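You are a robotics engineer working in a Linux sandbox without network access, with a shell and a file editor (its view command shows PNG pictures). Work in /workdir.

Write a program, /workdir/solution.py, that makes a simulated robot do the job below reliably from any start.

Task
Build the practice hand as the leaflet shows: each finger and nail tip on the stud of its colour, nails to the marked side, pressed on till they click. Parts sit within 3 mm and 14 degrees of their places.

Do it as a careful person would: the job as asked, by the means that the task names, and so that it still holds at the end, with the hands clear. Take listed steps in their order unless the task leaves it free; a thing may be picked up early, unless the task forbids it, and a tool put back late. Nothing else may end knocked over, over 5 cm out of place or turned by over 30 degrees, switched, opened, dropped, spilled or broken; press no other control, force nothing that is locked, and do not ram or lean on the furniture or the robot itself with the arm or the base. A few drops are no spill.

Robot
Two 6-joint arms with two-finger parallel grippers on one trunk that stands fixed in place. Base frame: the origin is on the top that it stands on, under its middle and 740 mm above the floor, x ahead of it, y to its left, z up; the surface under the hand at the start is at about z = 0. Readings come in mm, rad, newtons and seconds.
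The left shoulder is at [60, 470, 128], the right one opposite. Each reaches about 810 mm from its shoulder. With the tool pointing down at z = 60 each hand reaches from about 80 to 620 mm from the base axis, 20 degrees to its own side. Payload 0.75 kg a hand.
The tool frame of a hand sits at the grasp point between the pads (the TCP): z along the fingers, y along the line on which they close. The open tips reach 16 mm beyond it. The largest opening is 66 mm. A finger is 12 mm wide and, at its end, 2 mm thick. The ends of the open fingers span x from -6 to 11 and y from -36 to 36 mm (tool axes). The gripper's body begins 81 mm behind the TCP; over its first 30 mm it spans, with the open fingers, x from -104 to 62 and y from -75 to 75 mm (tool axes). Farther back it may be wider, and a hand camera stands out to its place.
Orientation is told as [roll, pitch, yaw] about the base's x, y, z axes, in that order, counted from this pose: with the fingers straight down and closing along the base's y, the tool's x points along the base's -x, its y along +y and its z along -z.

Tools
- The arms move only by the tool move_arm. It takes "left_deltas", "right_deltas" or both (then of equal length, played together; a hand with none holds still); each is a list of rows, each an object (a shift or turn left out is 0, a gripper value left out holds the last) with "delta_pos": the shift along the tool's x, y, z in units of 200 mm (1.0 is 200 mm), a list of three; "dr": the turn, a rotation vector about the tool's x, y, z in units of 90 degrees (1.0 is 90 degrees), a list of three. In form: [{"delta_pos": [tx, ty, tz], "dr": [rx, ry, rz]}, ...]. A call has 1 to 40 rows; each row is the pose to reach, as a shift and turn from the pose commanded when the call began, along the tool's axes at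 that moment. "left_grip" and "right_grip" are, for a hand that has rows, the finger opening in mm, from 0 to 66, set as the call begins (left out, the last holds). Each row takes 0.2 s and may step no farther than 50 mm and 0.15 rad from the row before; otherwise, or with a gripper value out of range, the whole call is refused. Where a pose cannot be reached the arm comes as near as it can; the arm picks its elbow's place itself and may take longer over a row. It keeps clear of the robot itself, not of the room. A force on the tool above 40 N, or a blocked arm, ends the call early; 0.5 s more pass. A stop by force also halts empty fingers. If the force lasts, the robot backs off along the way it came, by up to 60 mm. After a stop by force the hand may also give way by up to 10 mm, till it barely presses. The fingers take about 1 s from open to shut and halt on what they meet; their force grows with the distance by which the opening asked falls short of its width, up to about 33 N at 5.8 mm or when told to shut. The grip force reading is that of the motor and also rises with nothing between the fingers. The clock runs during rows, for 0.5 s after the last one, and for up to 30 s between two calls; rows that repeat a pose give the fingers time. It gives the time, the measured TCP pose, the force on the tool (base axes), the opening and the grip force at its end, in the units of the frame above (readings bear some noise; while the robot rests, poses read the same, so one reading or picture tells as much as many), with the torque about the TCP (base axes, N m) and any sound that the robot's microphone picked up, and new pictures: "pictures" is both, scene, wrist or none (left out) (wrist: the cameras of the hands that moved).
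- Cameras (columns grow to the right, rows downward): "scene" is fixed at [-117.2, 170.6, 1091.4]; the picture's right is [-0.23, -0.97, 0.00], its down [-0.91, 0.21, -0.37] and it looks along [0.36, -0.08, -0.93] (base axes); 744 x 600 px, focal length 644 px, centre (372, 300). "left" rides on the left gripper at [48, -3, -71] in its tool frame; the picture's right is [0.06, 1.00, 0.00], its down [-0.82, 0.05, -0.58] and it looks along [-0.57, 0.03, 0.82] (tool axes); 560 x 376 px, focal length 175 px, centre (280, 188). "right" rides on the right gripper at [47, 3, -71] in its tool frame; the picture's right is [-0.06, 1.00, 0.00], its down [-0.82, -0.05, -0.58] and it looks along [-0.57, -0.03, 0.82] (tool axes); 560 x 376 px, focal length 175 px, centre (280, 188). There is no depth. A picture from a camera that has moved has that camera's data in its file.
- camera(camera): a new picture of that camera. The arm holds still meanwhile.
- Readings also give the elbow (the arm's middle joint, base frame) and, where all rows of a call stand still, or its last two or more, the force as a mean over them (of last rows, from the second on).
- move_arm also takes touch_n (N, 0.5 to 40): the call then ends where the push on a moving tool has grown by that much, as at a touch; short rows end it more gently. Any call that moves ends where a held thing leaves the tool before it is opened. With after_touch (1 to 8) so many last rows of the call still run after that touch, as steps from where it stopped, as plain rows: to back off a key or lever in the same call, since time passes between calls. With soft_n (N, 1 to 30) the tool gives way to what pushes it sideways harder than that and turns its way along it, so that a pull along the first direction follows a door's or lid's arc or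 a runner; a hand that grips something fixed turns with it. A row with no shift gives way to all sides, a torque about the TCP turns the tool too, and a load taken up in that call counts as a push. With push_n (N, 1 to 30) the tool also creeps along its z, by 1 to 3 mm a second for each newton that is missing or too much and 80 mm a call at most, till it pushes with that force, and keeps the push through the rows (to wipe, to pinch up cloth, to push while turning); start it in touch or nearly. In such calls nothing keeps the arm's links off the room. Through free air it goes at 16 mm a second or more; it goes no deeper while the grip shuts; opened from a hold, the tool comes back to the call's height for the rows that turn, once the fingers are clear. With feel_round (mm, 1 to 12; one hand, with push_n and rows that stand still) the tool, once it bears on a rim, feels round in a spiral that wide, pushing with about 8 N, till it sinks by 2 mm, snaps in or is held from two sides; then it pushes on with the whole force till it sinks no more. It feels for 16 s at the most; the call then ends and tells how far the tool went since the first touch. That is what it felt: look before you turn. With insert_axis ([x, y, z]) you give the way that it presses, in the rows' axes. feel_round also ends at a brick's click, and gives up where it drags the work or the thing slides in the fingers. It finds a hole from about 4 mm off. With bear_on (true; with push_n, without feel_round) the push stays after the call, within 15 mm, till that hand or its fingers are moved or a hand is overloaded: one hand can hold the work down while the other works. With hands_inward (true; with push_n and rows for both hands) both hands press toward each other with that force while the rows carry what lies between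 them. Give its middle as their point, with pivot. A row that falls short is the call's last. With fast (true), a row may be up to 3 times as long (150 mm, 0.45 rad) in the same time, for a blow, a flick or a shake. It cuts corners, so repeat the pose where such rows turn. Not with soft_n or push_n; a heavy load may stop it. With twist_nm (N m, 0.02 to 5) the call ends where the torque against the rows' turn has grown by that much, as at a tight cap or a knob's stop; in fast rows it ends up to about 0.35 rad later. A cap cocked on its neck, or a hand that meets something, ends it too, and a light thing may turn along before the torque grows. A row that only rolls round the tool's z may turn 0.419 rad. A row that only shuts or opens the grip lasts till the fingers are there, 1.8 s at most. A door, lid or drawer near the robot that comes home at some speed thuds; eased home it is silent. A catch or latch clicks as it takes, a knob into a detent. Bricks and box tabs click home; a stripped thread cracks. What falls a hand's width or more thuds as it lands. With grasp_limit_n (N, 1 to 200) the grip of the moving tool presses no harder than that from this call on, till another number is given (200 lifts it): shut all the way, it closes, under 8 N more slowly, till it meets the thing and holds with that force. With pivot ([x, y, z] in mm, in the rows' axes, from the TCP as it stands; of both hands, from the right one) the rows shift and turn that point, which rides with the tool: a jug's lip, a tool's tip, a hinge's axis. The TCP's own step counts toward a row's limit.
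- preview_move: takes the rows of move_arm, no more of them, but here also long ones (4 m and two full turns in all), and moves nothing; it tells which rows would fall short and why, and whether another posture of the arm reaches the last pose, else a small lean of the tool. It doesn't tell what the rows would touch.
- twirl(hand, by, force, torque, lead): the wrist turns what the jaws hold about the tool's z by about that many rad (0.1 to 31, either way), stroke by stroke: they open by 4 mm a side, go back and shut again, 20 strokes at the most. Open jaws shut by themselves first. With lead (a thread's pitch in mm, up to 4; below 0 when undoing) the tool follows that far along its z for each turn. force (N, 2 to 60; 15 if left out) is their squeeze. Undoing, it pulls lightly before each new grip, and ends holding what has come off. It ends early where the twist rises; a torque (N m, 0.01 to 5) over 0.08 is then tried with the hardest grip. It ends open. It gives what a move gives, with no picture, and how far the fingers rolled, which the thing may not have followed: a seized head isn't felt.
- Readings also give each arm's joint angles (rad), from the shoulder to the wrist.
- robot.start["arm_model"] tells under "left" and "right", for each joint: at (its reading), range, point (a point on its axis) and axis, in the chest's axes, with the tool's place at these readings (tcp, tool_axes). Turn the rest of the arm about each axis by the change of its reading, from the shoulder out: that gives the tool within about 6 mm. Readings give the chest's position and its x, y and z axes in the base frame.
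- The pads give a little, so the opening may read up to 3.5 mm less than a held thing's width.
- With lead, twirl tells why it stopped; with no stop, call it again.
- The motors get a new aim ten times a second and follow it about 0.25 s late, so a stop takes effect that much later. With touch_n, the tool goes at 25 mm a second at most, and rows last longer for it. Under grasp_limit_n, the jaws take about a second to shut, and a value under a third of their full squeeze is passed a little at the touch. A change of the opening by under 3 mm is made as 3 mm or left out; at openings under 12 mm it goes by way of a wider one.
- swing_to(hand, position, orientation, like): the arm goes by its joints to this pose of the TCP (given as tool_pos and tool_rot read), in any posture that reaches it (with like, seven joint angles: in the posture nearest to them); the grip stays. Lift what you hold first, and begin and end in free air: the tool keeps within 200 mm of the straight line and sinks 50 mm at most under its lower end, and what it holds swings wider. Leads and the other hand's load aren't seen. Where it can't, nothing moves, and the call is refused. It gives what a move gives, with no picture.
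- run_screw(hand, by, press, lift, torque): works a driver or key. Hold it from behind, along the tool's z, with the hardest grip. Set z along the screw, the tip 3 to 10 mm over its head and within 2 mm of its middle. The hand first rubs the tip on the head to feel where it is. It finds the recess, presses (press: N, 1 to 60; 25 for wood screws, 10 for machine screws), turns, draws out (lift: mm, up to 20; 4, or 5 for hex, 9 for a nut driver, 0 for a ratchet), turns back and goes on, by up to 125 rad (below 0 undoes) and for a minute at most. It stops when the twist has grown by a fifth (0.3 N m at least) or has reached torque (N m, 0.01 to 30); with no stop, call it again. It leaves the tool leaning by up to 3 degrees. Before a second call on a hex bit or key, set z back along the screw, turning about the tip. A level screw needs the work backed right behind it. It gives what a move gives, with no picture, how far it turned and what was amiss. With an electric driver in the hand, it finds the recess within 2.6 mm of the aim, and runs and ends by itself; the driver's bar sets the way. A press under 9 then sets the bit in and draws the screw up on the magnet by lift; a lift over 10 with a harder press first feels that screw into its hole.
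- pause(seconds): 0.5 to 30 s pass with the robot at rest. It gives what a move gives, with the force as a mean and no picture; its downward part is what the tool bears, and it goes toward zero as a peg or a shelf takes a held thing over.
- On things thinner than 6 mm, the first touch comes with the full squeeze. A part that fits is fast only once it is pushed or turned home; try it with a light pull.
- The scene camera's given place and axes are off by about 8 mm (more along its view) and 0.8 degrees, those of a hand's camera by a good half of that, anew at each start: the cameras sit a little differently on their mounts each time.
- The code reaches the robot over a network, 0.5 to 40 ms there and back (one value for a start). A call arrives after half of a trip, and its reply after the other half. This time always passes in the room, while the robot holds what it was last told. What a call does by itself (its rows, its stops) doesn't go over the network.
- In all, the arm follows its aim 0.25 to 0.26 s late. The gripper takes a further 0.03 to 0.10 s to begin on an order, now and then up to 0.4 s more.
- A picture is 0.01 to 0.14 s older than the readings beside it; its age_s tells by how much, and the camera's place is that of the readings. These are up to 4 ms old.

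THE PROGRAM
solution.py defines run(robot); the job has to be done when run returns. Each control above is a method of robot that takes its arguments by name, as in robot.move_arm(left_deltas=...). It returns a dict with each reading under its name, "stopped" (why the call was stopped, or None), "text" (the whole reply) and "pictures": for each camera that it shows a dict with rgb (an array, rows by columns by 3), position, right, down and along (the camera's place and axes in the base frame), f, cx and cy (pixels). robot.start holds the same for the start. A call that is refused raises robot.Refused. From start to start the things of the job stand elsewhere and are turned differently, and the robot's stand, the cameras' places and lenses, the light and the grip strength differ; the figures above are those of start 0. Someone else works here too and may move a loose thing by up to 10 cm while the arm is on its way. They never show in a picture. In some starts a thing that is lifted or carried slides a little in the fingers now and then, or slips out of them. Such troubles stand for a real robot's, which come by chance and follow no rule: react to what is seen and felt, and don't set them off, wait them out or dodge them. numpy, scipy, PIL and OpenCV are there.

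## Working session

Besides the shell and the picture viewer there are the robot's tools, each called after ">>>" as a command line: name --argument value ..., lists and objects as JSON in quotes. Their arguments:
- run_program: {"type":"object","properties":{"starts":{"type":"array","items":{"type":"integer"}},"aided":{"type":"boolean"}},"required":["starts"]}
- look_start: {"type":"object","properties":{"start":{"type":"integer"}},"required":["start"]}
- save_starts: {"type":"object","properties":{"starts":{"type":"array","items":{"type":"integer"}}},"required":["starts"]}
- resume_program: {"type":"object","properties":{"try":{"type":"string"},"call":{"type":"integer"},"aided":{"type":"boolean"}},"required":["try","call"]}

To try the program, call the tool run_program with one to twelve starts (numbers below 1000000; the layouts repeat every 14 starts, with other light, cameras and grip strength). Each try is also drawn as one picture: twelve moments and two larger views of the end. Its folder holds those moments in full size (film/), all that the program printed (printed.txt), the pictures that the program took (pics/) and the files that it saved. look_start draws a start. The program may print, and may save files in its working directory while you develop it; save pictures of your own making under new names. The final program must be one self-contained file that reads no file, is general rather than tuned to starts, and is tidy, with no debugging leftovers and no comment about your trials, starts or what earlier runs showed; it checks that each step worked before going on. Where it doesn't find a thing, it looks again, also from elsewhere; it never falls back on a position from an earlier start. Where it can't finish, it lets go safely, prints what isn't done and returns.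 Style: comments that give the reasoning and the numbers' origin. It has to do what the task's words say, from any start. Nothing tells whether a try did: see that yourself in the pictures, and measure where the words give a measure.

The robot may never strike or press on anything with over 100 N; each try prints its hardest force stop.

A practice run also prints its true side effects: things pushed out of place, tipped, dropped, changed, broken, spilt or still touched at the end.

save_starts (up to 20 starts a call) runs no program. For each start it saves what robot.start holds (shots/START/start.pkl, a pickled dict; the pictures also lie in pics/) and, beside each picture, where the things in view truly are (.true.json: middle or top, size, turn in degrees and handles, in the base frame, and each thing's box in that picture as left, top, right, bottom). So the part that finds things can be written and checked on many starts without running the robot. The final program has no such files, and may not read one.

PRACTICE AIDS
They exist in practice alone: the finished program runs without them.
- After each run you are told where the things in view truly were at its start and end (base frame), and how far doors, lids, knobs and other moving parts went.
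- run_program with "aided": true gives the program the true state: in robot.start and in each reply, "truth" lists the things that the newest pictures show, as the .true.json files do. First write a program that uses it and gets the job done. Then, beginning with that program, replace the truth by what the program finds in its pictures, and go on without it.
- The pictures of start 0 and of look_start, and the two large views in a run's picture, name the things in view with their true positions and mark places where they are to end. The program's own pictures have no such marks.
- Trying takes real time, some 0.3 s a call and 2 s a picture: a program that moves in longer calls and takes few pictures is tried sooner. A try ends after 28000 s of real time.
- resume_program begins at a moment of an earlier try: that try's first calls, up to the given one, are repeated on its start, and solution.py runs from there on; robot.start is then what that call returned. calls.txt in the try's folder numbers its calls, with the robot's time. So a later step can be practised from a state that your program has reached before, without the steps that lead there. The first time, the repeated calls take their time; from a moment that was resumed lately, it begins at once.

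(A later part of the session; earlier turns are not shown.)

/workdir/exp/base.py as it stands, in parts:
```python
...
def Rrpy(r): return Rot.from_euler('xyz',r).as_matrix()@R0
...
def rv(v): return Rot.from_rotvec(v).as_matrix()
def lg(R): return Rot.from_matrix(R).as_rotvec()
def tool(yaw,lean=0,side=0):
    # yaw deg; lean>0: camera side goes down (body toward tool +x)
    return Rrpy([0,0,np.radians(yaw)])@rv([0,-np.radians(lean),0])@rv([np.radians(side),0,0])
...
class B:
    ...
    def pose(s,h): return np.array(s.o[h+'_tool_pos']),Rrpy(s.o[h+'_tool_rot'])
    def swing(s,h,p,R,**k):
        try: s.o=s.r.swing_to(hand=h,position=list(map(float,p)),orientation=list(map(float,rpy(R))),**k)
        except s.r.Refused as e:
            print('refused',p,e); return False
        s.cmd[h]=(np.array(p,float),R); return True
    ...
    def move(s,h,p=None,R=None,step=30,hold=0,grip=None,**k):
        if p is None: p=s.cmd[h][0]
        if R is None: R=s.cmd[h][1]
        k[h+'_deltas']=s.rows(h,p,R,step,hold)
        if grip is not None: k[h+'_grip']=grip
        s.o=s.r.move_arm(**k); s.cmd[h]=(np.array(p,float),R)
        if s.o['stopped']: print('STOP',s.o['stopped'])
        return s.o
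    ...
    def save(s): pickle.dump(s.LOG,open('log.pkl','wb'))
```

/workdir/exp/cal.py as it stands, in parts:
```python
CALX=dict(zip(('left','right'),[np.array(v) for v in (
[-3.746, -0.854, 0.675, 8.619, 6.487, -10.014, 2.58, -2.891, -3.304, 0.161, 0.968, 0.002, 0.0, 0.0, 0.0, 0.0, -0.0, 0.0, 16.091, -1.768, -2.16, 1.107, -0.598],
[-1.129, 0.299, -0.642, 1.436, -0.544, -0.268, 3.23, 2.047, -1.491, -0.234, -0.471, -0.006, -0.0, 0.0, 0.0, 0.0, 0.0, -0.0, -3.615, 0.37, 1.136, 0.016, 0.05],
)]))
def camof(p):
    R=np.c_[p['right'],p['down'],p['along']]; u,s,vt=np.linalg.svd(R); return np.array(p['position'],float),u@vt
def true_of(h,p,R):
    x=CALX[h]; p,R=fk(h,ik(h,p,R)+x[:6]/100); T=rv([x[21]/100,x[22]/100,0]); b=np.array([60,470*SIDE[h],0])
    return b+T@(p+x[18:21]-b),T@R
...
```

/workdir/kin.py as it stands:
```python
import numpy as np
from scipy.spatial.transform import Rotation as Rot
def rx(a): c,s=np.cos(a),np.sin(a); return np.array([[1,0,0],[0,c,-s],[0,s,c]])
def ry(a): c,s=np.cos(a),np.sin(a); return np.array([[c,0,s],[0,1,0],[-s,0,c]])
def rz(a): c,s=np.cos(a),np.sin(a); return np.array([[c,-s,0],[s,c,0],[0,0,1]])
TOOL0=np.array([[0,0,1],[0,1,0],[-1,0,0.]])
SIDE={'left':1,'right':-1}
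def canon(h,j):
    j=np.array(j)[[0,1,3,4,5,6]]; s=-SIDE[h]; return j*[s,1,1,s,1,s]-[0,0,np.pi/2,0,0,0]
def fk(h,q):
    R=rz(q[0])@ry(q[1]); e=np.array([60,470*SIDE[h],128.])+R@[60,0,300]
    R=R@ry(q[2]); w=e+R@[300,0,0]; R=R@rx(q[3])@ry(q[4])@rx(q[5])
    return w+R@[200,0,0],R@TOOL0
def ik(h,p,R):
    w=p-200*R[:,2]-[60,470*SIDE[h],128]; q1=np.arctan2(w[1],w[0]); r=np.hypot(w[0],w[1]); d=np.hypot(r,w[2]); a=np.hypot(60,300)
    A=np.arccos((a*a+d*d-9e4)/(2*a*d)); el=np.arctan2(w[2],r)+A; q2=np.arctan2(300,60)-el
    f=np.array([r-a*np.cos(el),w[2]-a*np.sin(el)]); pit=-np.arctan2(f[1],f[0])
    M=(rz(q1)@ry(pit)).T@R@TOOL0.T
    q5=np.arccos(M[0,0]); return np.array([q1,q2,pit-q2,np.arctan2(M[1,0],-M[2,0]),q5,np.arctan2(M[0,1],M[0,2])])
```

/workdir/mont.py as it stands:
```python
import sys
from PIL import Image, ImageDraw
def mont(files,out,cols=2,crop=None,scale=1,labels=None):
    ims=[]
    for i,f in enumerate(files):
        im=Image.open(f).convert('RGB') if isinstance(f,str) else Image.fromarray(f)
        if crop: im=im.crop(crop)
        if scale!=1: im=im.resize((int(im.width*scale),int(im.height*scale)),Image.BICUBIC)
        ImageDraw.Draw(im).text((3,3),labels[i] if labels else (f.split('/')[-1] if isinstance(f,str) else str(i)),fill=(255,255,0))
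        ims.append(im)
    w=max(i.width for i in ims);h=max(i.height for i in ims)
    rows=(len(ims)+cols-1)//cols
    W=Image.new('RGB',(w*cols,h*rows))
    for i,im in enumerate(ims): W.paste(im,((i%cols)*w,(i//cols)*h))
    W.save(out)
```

>>> run_program --starts '[0]' --aided true

```text
start 0: the program ran to its end; ended at 313 s after 294 calls; force stops 6, the hardest at 50 N; side effects: none; picture: runs/005_start0/film.png
truly, at the start (base frame, mm): practice hand stand middle [256.0, 11.0, 57.0], turned 96.0 degrees; practice thumb middle [120.0, 213.0, 35.0], turned -90.0 degrees; nail tip middle [332.0, -281.0, 8.0], turned -178.0 degrees; yellow banded finger middle [205.0, 213.0, 42.0], turned -55.0 degrees; nail tip middle [189.0, -315.0, 7.0], turned -89.0 degrees; green banded finger middle [165.0, 293.0, 47.0], turned 127.0 degrees; nail tip middle [169.0, -174.0, 35.0], turned -32.0 degrees; blue banded finger middle [177.0, 349.0, 8.0], turned 95.0 degrees; nail tip middle [0.0, -118.0, 8.0], turned -64.0 degrees; purple banded finger middle [273.0, 136.0, 7.0], turned 68.0 degrees; nail tip middle [32.0, -254.0, 6.0], turned -166.0 degrees; practice hand parts board middle [168.0, -213.0, 10.0], turned -92.0 degrees; practice hand parts board middle [165.0, 253.0, 10.0], turned -90.0 degrees; practice hand leaflet middle [471.0, -75.0, 133.0], turned -95.0 degrees; towel middle [420.0, 779.0, 20.0], its own corners [[342.0, 677.0, 22.0], [396.0, 792.0, 2.0], [340.0, 905.0, 8.0], [535.0, 748.0, 3.0]], 36% lying open
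truly, at the end (base frame, mm): practice hand stand middle [256.0, 11.0, 57.0], turned 95.0 degrees; practice thumb middle [119.0, 214.0, 35.0], turned -90.0 degrees; nail tip middle [332.0, -281.0, 8.0], turned -178.0 degrees; yellow banded finger middle [204.0, 214.0, 42.0], turned -55.0 degrees; nail tip middle [189.0, -315.0, 7.0], turned -89.0 degrees; green banded finger middle [164.0, 294.0, 47.0], turned 127.0 degrees; nail tip middle [170.0, -173.0, 35.0], turned -32.0 degrees; blue banded finger middle [177.0, 349.0, 8.0], turned 95.0 degrees; nail tip middle [0.0, -118.0, 8.0], turned -64.0 degrees; purple banded finger middle [273.0, 136.0, 7.0], turned 68.0 degrees; nail tip middle [32.0, -254.0, 6.0], turned -166.0 degrees; practice hand parts board middle [170.0, -212.0, 10.0], turned -92.0 degrees; practice hand leaflet middle [525.0, -78.0, 133.0], turned -84.0 degrees; practice hand parts board middle [164.0, 254.0, 10.0], turned -90.0 degrees
STOP stopped in row 6 (left hand): the force on the tool passed its limit at 40 N (the readings are from after the stop); the commanded pose is now the measured one
STOP stopped in row 1 (left hand): the force on the tool passed its limit at 50 N (the readings are from after the stop); the commanded pose is now the measured one
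STOP stopped in row 2 (right hand): the arm was blocked (upper arm on something outside); the commanded pose is now the measured one
STOP stopped in row 6 (right hand): the force on the tool passed its limit at 40 N (the readings are from after the stop); the commanded pose is now the measured one
STOP stopped in row 2 (right hand): the force on the tool passed its limit at 40 N (the readings are from after the stop); the commanded pose is now the measured one
STOP stopped in row 1 (right hand): the force on the tool passed its limit at 44 N (the readings are from after the stop); the commanded pose is now the measured one
STOP stopped in row 1 (right hand): the force on the tool passed its limit at 40 N (the readings are from after the stop); the commanded pose is now the measured one
66 65.9
66 65.9
40 39.9
40 39.9
20 19.9
20 19.9
0 0.0
0 0.0
```

```bash
cd /workdir; cat > zoom.py <<'E'
import pickle,numpy as np,cv2
from mont import mont
def pic(o): return list(o['pictures'].values())[0]
def crop(im,u,v,r,s):
    M=np.array([[s,0,s*(r-u)],[0,s,s*(r-v)]],float)
    return cv2.warpAffine(im,M,(int(2*r*s),int(2*r*s)),flags=cv2.INTER_CUBIC)
E
python3 - <<'E'
from zoom import *
L=pickle.load(open('runs/005_start0/log.pkl','rb'))
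print([(i,o['tag']) for i,o in enumerate(L)])
I=[i for i,o in enumerate(L) if o['tag'] in('yellow','thumb','green','purple','blue')][:15]
mont([crop(pic(L[i])['rgb'],280,150,55,3) for i in I],'v/a.png',5,labels=[f"{i} {L[i]['tag']}" for i in I])
I=[i for i,o in enumerate(L) if o['tag'] in('gn','rn','pn','yn')]
mont([crop(pic(L[i])['rgb'],280,155,55,3.4) for i in I],'v/b.png',4,labels=[f"{i} {L[i]['tag']}" for i in I])
I=[i for i,o in enumerate(L) if o['tag'].startswith('grip')]
mont([pic(L[i])['rgb'] for i in I],'v/c.png',2,crop=(130,0,430,260),scale=2.4)
E
```

```text
[(0, 'stand'), (1, 'stand'), (2, 'stand'), (3, 'stand'), (4, 'stand'), (5, 'stand'), (6, 'yellow'), (7, 'yellow'), (8, 'yellow'), (9, 'yellow'), (10, 'thumb'), (11, 'thumb'), (12, 'green'), (13, 'green'), (14, 'green'), (15, 'green'), (16, 'green'), (17, 'purple'), (18, 'purple'), (19, 'blue'), (20, 'gn'), (21, 'gn'), (22, 'gn'), (23, 'gn'), (24, 'gn'), (25, 'gn'), (26, 'gn'), (27, 'gn'), (28, 'rn'), (29, 'rn'), (30, 'pn'), (31, 'yn'), (32, 'grip90'), (33, 'grip0'), (34, 'grip-90'), (35, 'grip180'), (36, 'open66'), (37, 'open66'), (38, 'open40'), (39, 'open40'), (40, 'open20'), (41, 'open20'), (42, 'open0'), (43, 'open0')]
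```

View /workdir/v/a.png

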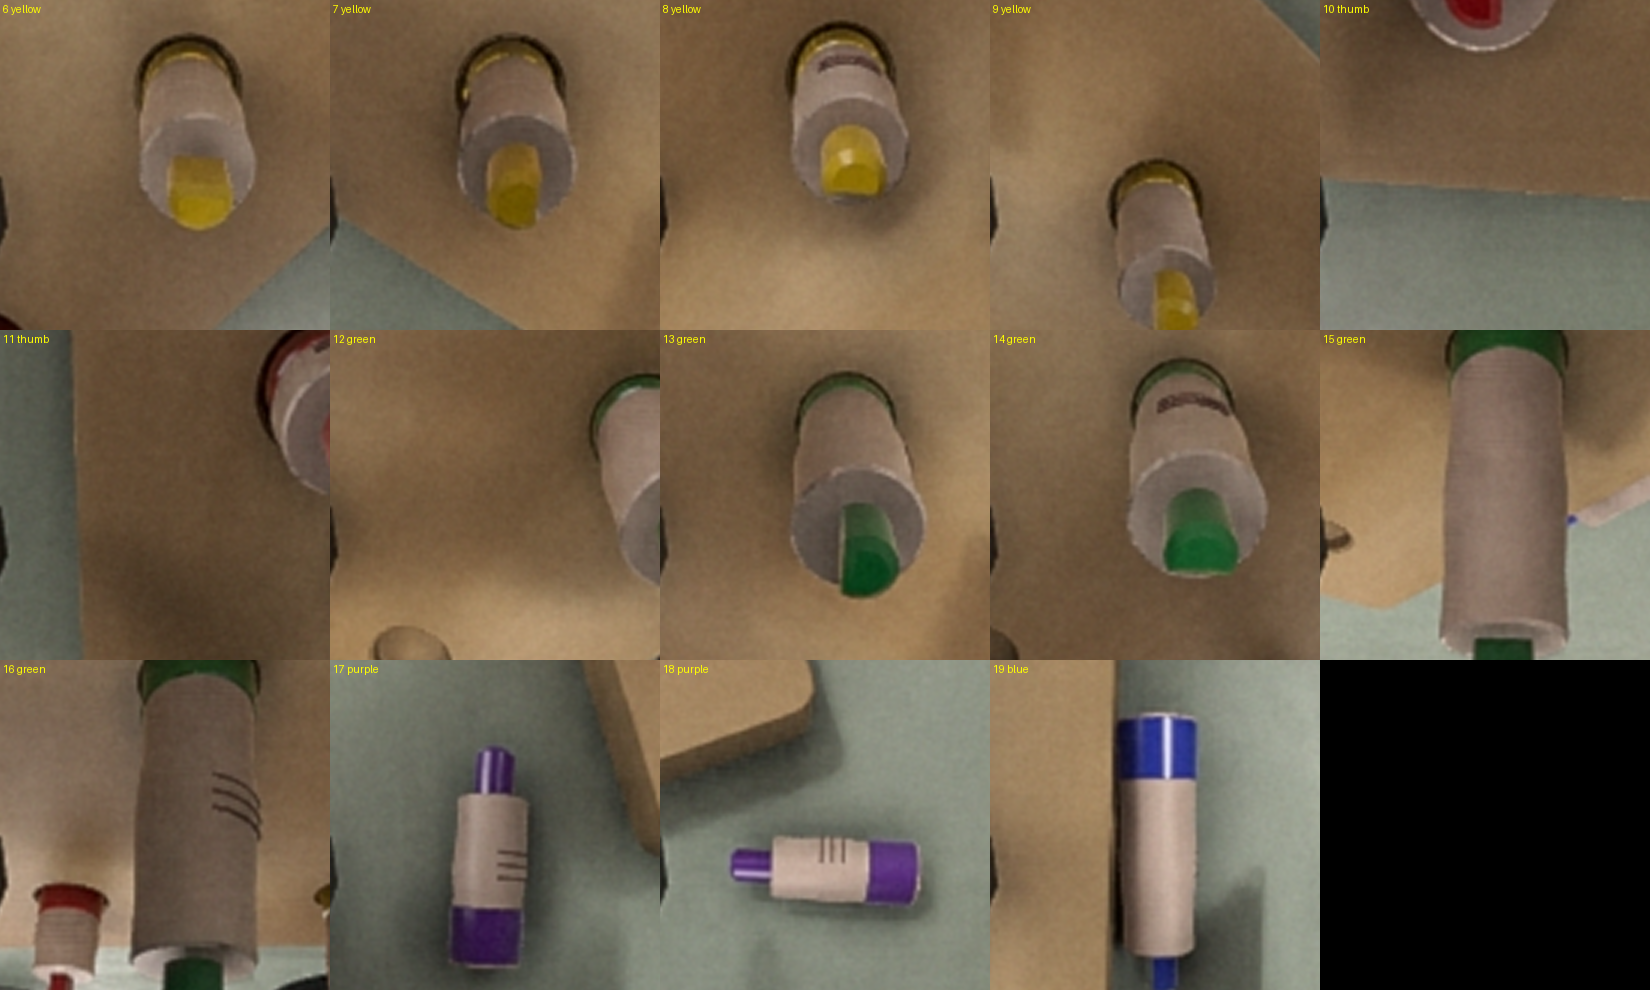

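View /workdir/v/b.png

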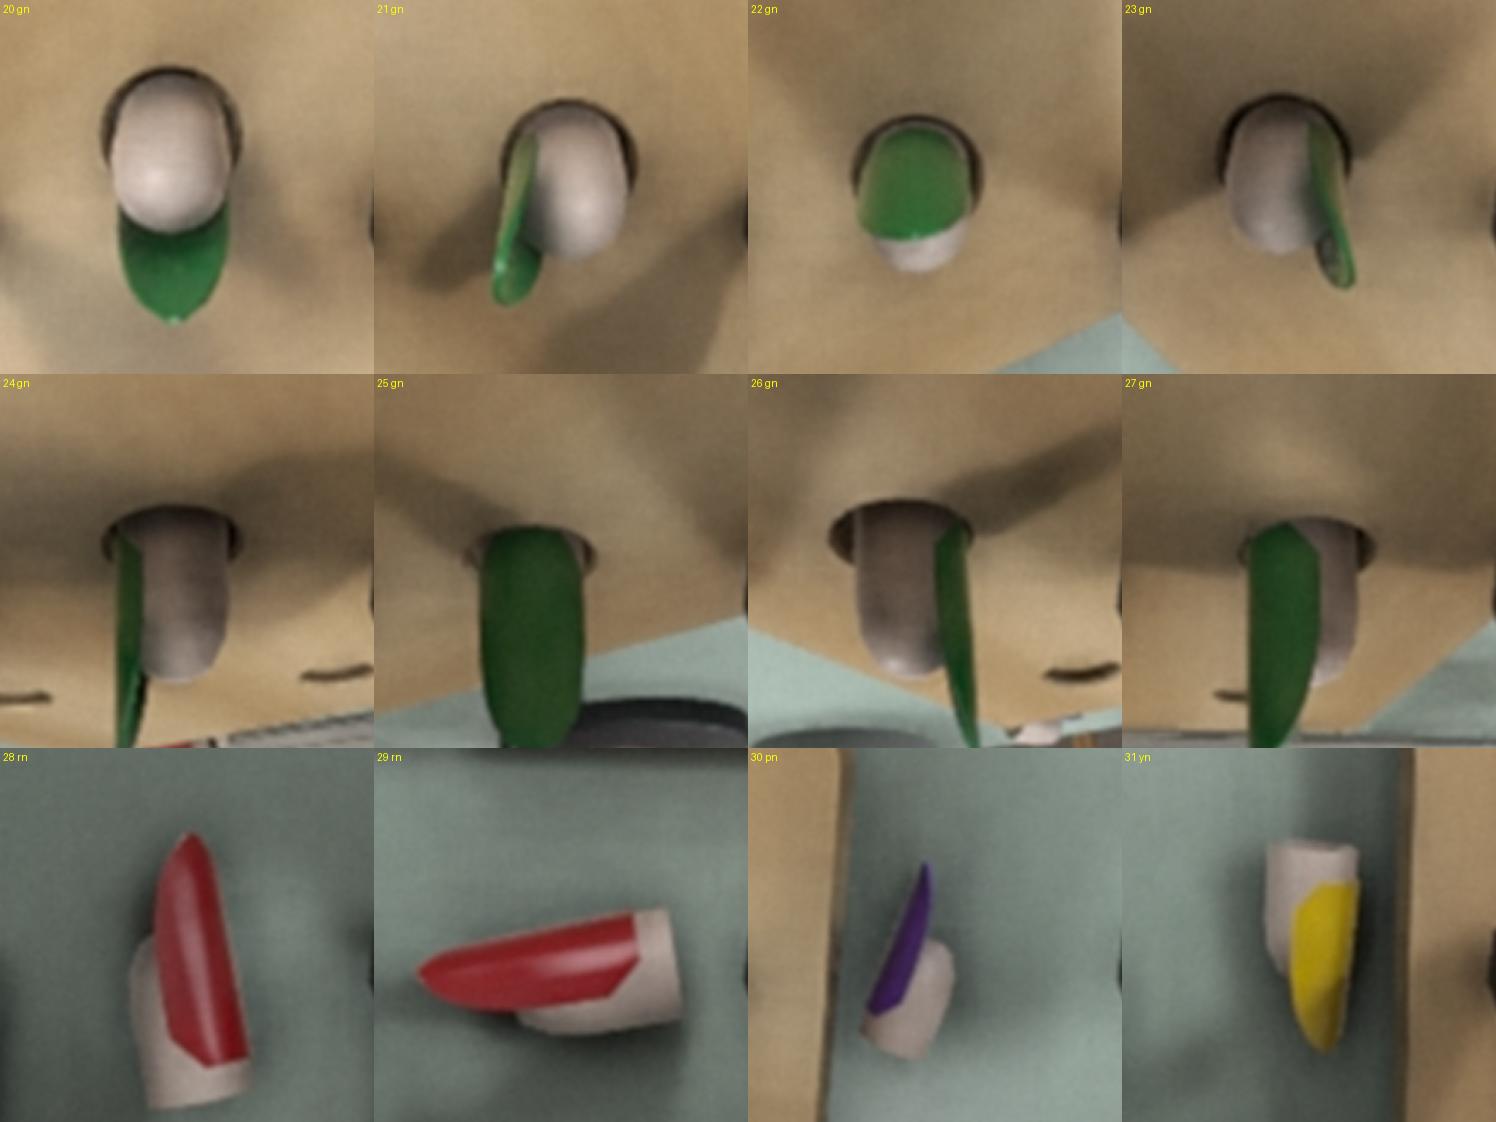

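View /workdir/v/c.png

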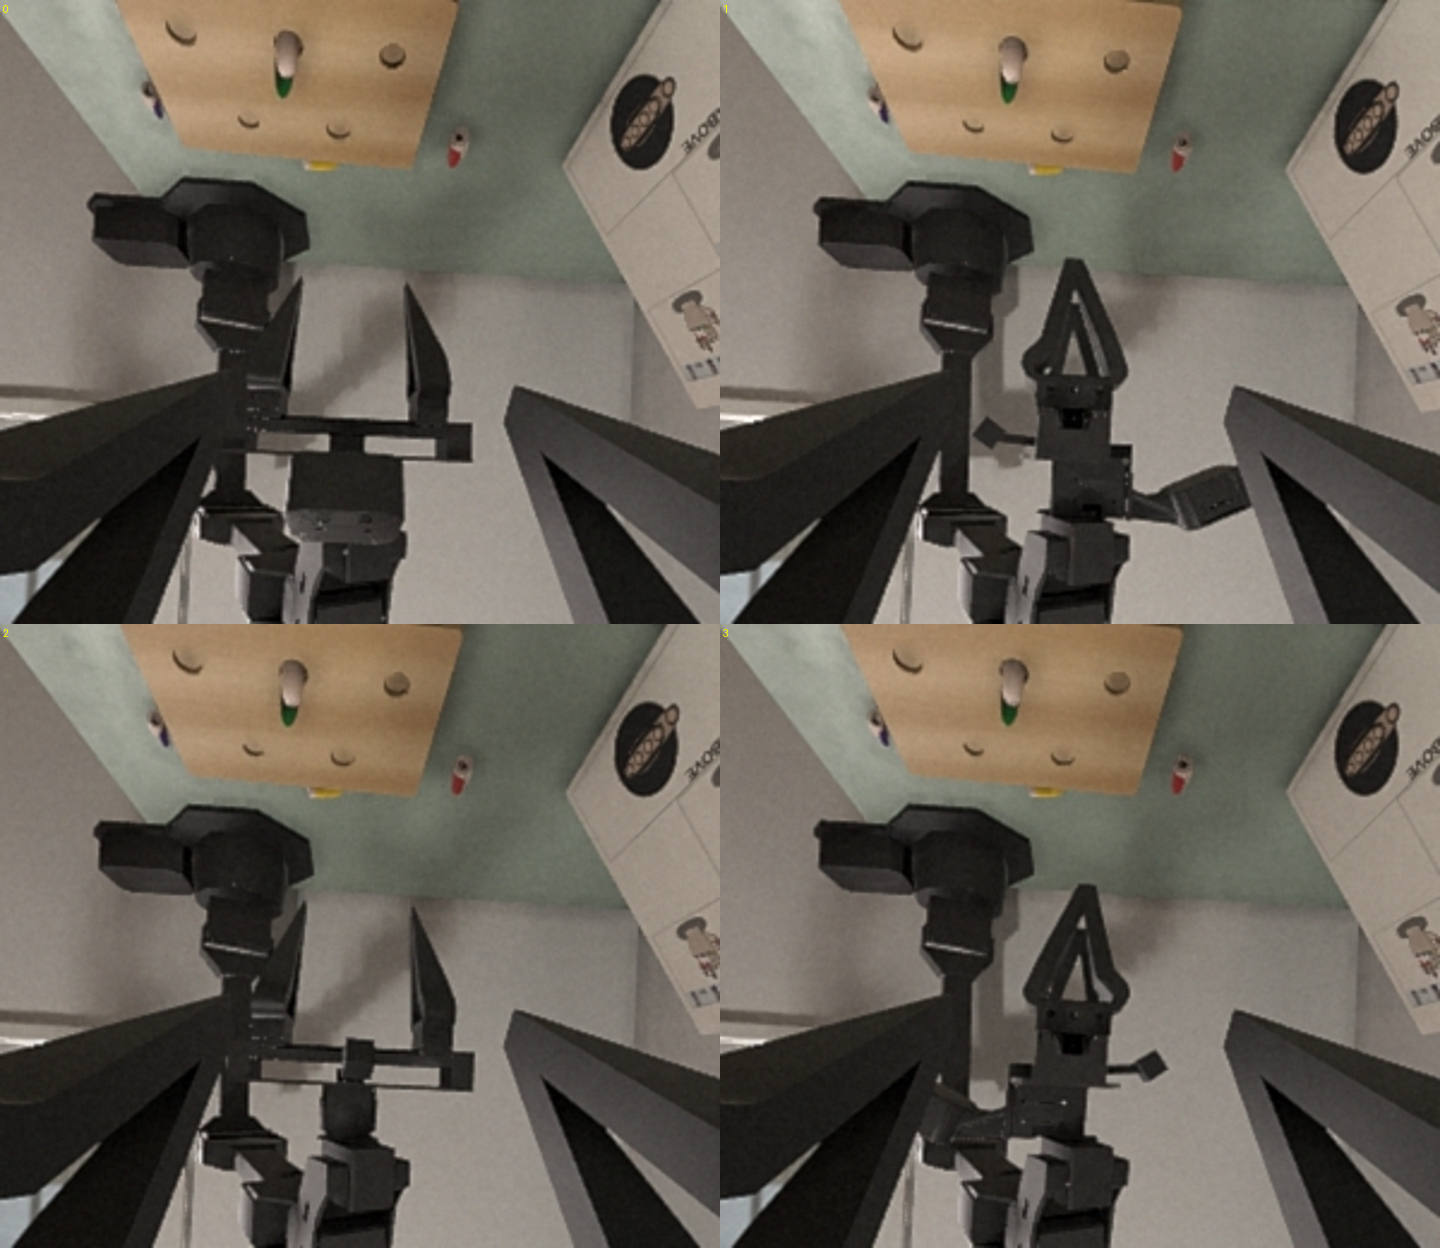

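```bash
cd /workdir; cat kin.py exp/base.py exp/cal.py > xlib.py; cat >> xlib.py <<'E'
import cv2
from mont import mont
S0=pickle.load(open('shots/0/start.pkl','rb'));MT={}
for h in SIDE:
    p,R=np.array(S0[h+'_tool_pos']),Rrpy(S0[h+'_tool_rot']); c,Rc=camof(S0['pictures'][h]); MT[h]=(R.T@(c-p),R.T@Rc)
def truecam(o):
    h=list(o['pictures'])[0];pp=o['pictures'][h];c,Rc=camof(pp);Rt=Rc@MT[h][1].T;p,R=true_of(h,c-Rt@MT[h][0],Rt);x=CALX[h]
    return p+R@(MT[h][0]+x[6:9]),R@rv(x[9:12]/100)@MT[h][1],pp
def proj(P,c,R,p):
    q=(P-c)@R; return np.stack([p['cx']+p['f']*q[...,0]/q[...,2],p['cy']+p['f']*q[...,1]/q[...,2]],-1)
def rect(o,O,A,Bv,ar,br,s,grid=10,gain=1):
    c,R,p=truecam(o); a=np.arange(ar[0],ar[1],1/s);b=np.arange(br[1],br[0],-1/s)
    uv=proj(O+a[None,:,None]*A+b[:,None,None]*Bv,c,R,p).astype(np.float32)-.5
    im=cv2.remap(p['rgb'],uv[...,0],uv[...,1],cv2.INTER_CUBIC); im=np.clip(im*float(gain),0,255).astype(np.uint8)
    for x in range(int(np.ceil(ar[0]/grid))*grid,ar[1],grid):
        for y in range(int(np.ceil(br[0]/grid))*grid,br[1],grid):
            cv2.circle(im,(int((x-ar[0])*s),int((br[1]-y)*s)),3 if x==0 and y==0 else 1,(255,0,255) if x%(5*grid) or y%(5*grid) else (255,255,0),-1)
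    return im
E
python3 - <<'E'
from xlib import *
L=pickle.load(open('runs/005_start0/log.pkl','rb'))
ims=[]
for i,ax,off in((33,0,0),(35,0,0),(33,0,33),(32,1,0)):
    o=L[i];p,R=true_of('right',np.array(o['right_tool_pos']),Rrpy(o['right_tool_rot']));c=truecam(o)[0]
    n=R[:,1-ax]; n=n*np.sign(n@(c-p))
    ims.append(rect(o,p+off*n,R[:,ax],-R[:,2],(-120,90),(-30,170),3.6,gain=1.7))
mont(ims,'v/a.png',2,labels=['y=0','y=0','y=33','x=0'])
E
```

```text
(no output)
```

View /workdir/v/a.png

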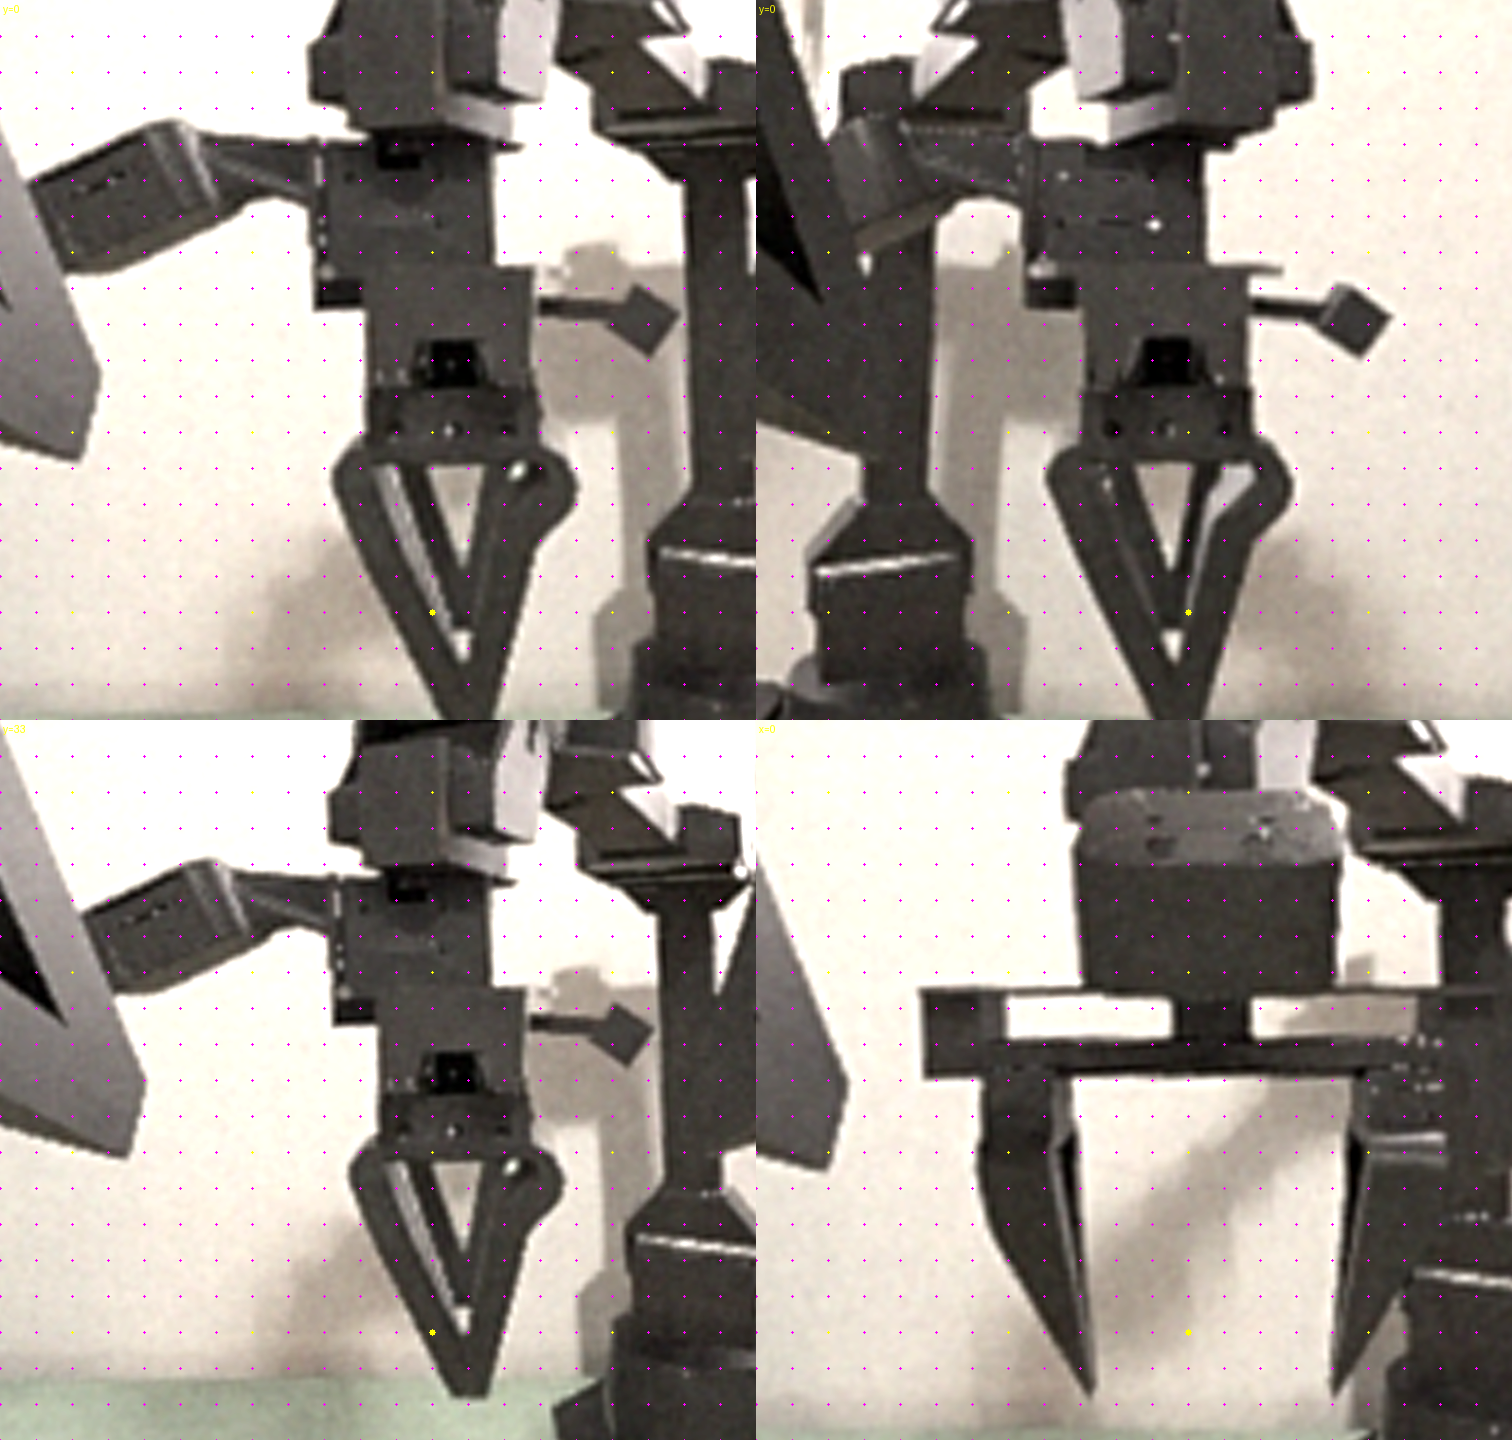

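```bash
cd /workdir; python3 - <<'E'
from xlib import *
L=pickle.load(open('runs/005_start0/log.pkl','rb'))
a=np.radians(96);X=np.array([np.cos(a),np.sin(a),0]);Y=np.array([-np.sin(a),np.cos(a),0]);Z=np.array([0,0,1.])
O=np.array([256,11,0.])
ims=[rect(L[i],O+105*Z,X,Y,(-85,75),(-25,25),5,gain=1.3) for i in (0,1,2,3)]
ims+=[rect(L[i],O,X,Z,(-85,75),(0,125),5,gain=1.3) for i in (4,5)]
from PIL import Image
W=Image.new('RGB',(1600,500+625))
for k in range(4): W.paste(Image.fromarray(ims[k]),((k%2)*800,(k//2)*250))
for k in (4,5): W.paste(Image.fromarray(ims[k]),((k%2)*800,500))
W.save('v/a.png')
E
```

```text
(no output)
```

View /workdir/v/a.png

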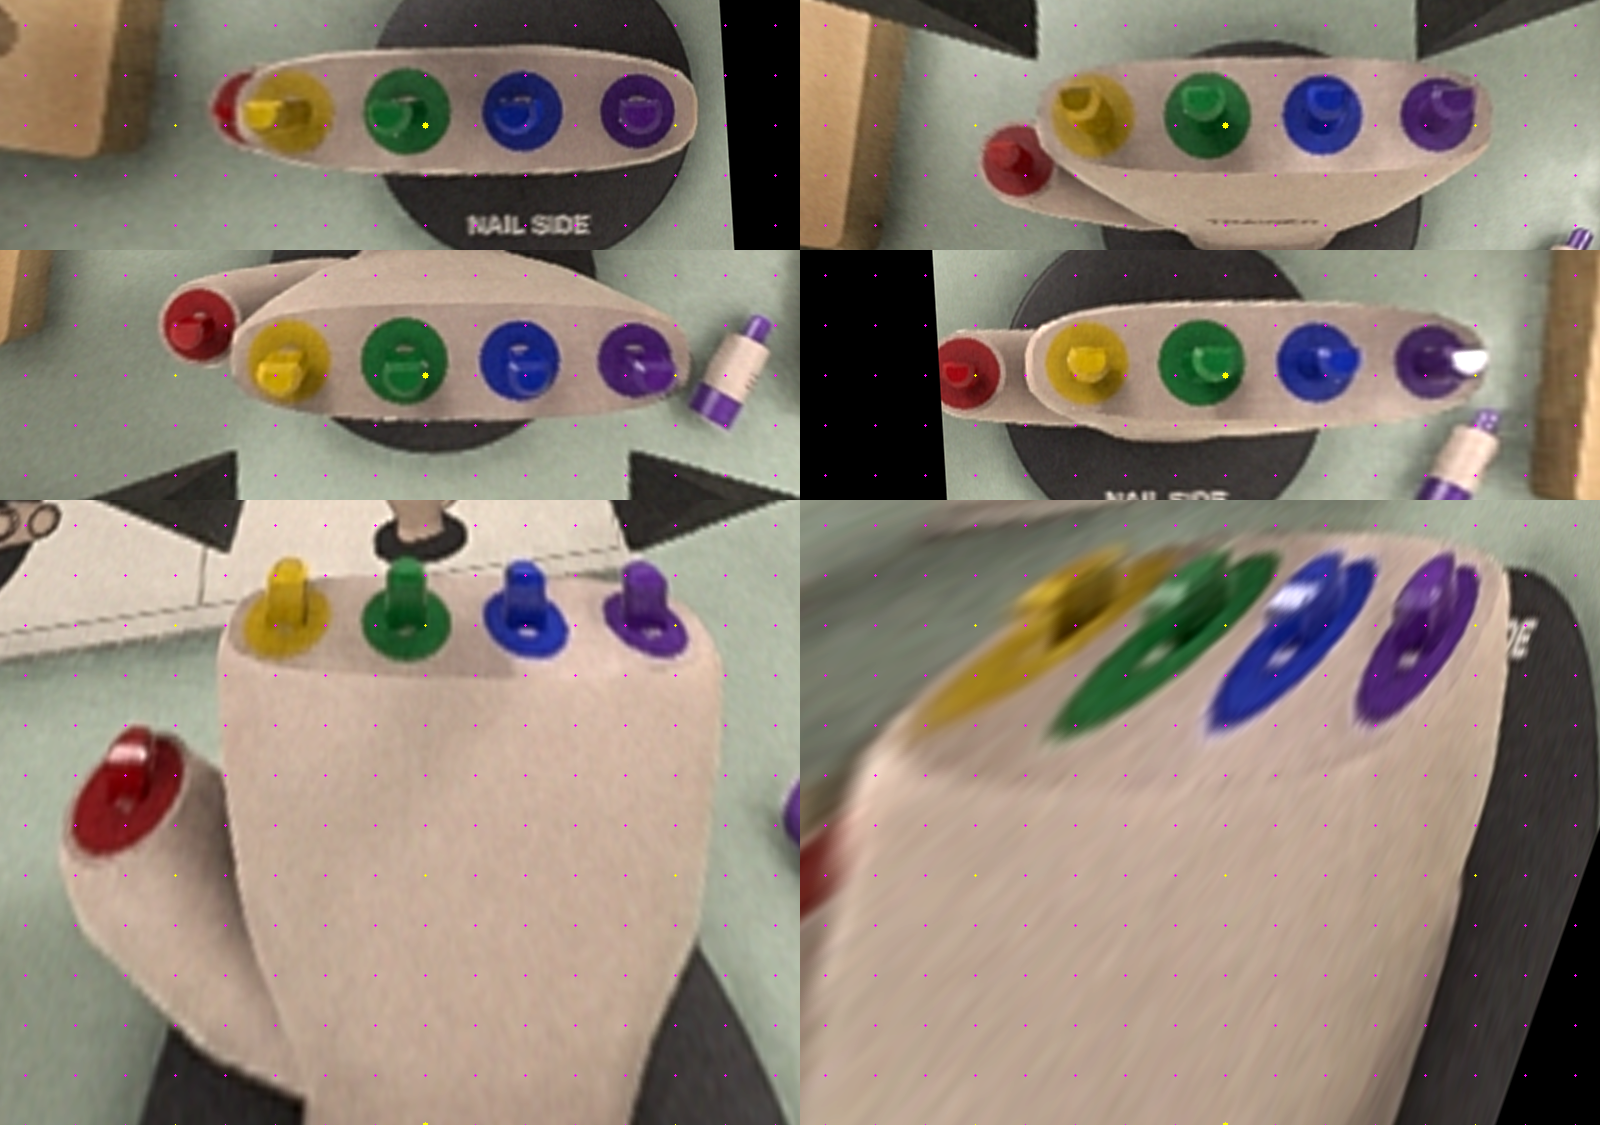

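```bash
cd /workdir; python3 - <<'E'
from xlib import *
L=pickle.load(open('runs/005_start0/log.pkl','rb'))
def mt(o,h):
    p,R=np.array(o[h+'_tool_pos']),Rrpy(o[h+'_tool_rot']); c,Rc=camof(o['pictures'][h]); 
    pf,Rf=fk(h,canon(h,o[h+'_joint angles']))
    return np.r_[R.T@(c-p),np.degrees(lg(R.T@Rc)),pf-p,Rf.T@(c-pf)]
for h in SIDE:
    A=np.array([mt(o,h) for o in L if h in o['pictures']]); print(h,np.median(A,0),A.std(0))
    A=np.array([mt(pickle.load(open(f'shots/{s}/start.pkl','rb')),h) for s in range(14)]); print(h,A.mean(0),A.std(0))
print([ (pickle.load(open(f'shots/{s}/start.pkl','rb'))['pictures']['left']['f']) for s in range(14)])
for s in range(14):
    d=pickle.load(open(f'shots/{s}/start.pkl','rb')); print(s,mt(d,'left')[:6],mt(d,'right')[:6],d['pictures']['right']['f'],d['pictures']['right']['rgb'].shape,d['arm_model']['left']['point'][1],d['chest position'])
E
cat > exp/e4.py <<'E'
def run(robot):
    b=B(robot)
    V=[(170,290,240,-90,-5,0),(150,170,240,-80,-15,0),(170,40,270,-90,0,0),(240,240,250,-170,-5,10),(190,260,240,-135,-35,0),(60,250,240,0,0,-10),(220,250,250,0,-10,0),(150,210,240,80,-5,0)]
    for h in('left','right'):
        s=SIDE[h]
        p,R=b.pose(h); b.move(h,[p[0],p[1],max(p[2],300)]); b.swing(h,[220,s*340,300],tool(-45*s))
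        for x,y,z,yaw,lean,side in V:
            if b.swing(h,[x,s*y,z],tool(s*yaw,lean,s*side)):
                b.LOG.append(b.move(h,pictures='wrist'))
        b.swing(h,[240,s*420,300],tool(0))
    b.LOG.append(dict(b.o,**robot.camera(camera='scene')))
    b.save()
E
cat kin.py exp/base.py exp/e4.py > solution.py
```

```text
left [ 48.05  -2.44 -71.17 -28.03 -26.45  83.61   0.1   -0.48  -0.12  48.12  -2.59 -71.58] [0.55 0.5  0.38 0.05 0.07 0.06 0.34 0.27 0.45 0.86 0.72 0.56]
left [ 47.6   -2.89 -70.7  -28.06 -26.45  83.64   0.57  -0.06  -0.12  48.17  -2.88 -70.81] [0.96 0.57 0.44 0.05 0.05 0.04 0.15 0.21 0.18 0.95 0.57 0.51]
right [ 47.52   2.94 -71.18 -26.92 -28.48  90.2    0.28   0.44  -0.4   47.55   3.08 -71.61] [0.45 0.34 0.29 0.09 0.06 0.04 0.32 0.15 0.22 0.71 0.61 0.42]
right [ 47.57   2.85 -71.17 -26.88 -28.53  90.22   0.24   0.    -0.25  47.87   2.83 -71.38] [0.61 0.45 0.17 0.06 0.05 0.06 0.21 0.25 0.25 0.56 0.52 0.18]
[175.4, 175.4, 175.4, 175.4, 175.4, 175.4, 175.4, 175.4, 175.4, 175.4, 175.4, 175.4, 175.4, 175.4]
0 [ 47.28  -2.16 -70.76 -28.01 -26.48  83.65] [ 48.24   2.8  -71.16 -26.8  -28.5   90.28] 175.4 (376, 560, 3) [60.0, 470.0, 0.0] [0.1, -0.0, 128.0]
1 [ 46.83  -3.03 -70.86 -28.   -26.47  83.64] [ 47.73   3.29 -71.17 -26.89 -28.53  90.25] 175.4 (376, 560, 3) [60.0, 470.0, 0.0] [-0.0, -0.1, 128.0]
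2 [ 46.65  -2.45 -70.62 -28.08 -26.42  83.68] [ 48.6    3.19 -71.46 -26.88 -28.58  90.14] 175.4 (376, 560, 3) [60.0, 470.0, 0.0] [-0.1, -0.1, 128.1]
3 [ 46.47  -2.87 -70.42 -28.01 -26.43  83.69] [ 47.89   3.25 -71.07 -26.91 -28.59  90.32] 175.4 (376, 560, 3) [60.0, 470.0, 0.0] [-0.0, 0.0, 128.0]
4 [ 48.1   -2.36 -70.81 -28.05 -26.47  83.6 ] [ 47.83   2.2  -70.87 -26.91 -28.51  90.18] 175.4 (376, 560, 3) [60.0, 470.0, 0.0] [0.1, 0.0, 127.8]
5 [ 46.88  -3.58 -70.62 -28.06 -26.35  83.56] [ 47.48   3.29 -71.38 -26.93 -28.52  90.14] 175.4 (376, 560, 3) [60.0, 470.0, 0.0] [0.1, 0.0, 128.1]
6 [ 47.13  -3.29 -71.38 -28.1  -26.44  83.66] [ 47.7    3.35 -71.25 -26.92 -28.44  90.25] 175.4 (376, 560, 3) [60.0, 470.0, 0.0] [0.0, -0.1, 128.1]
7 [ 47.89  -1.99 -71.01 -28.03 -26.4   83.67] [ 47.79   2.3  -71.26 -26.77 -28.5   90.22] 175.4 (376, 560, 3) [60.0, 470.0, 0.0] [0.0, -0.0, 128.0]
8 [ 50.37  -3.3  -69.36 -28.08 -26.48  83.66] [ 46.92   2.56 -71.14 -26.84 -28.5   90.25] 175.4 (376, 560, 3) [60.0, 470.0, 0.0] [0.0, 0.0, 128.0]
9 [ 48.3   -2.9  -71.   -28.07 -26.52  83.55] [ 46.65   2.48 -71.37 -26.82 -28.52  90.17] 175.4 (376, 560, 3) [60.0, 470.0, 0.0] [-0.2, -0.0, 128.0]
10 [ 47.82  -3.72 -70.8  -28.11 -26.52  83.58] [ 46.65   2.83 -70.97 -26.91 -28.59  90.18] 175.4 (376, 560, 3) [60.0, 470.0, 0.0] [-0.1, -0.1, 128.2]
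11 [ 47.83  -2.08 -70.51 -28.13 -26.45  83.67] [ 48.23   2.63 -70.96 -26.95 -28.58  90.31] 175.4 (376, 560, 3) [60.0, 470.0, 0.0] [0.0, 0.2, 127.8]
12 [ 48.    -3.29 -70.69 -27.95 -26.36  83.66] [ 46.66   2.14 -71.24 -26.79 -28.43  90.22] 175.4 (376, 560, 3) [60.0, 470.0, 0.0] [0.3, 0.1, 128.0]
13 [ 46.83  -3.47 -70.93 -28.12 -26.48  83.68] [ 47.54   3.54 -71.07 -26.95 -28.62  90.2 ] 175.4 (376, 560, 3) [60.0, 470.0, 0.0] [0.1, 0.0, 127.9]
```

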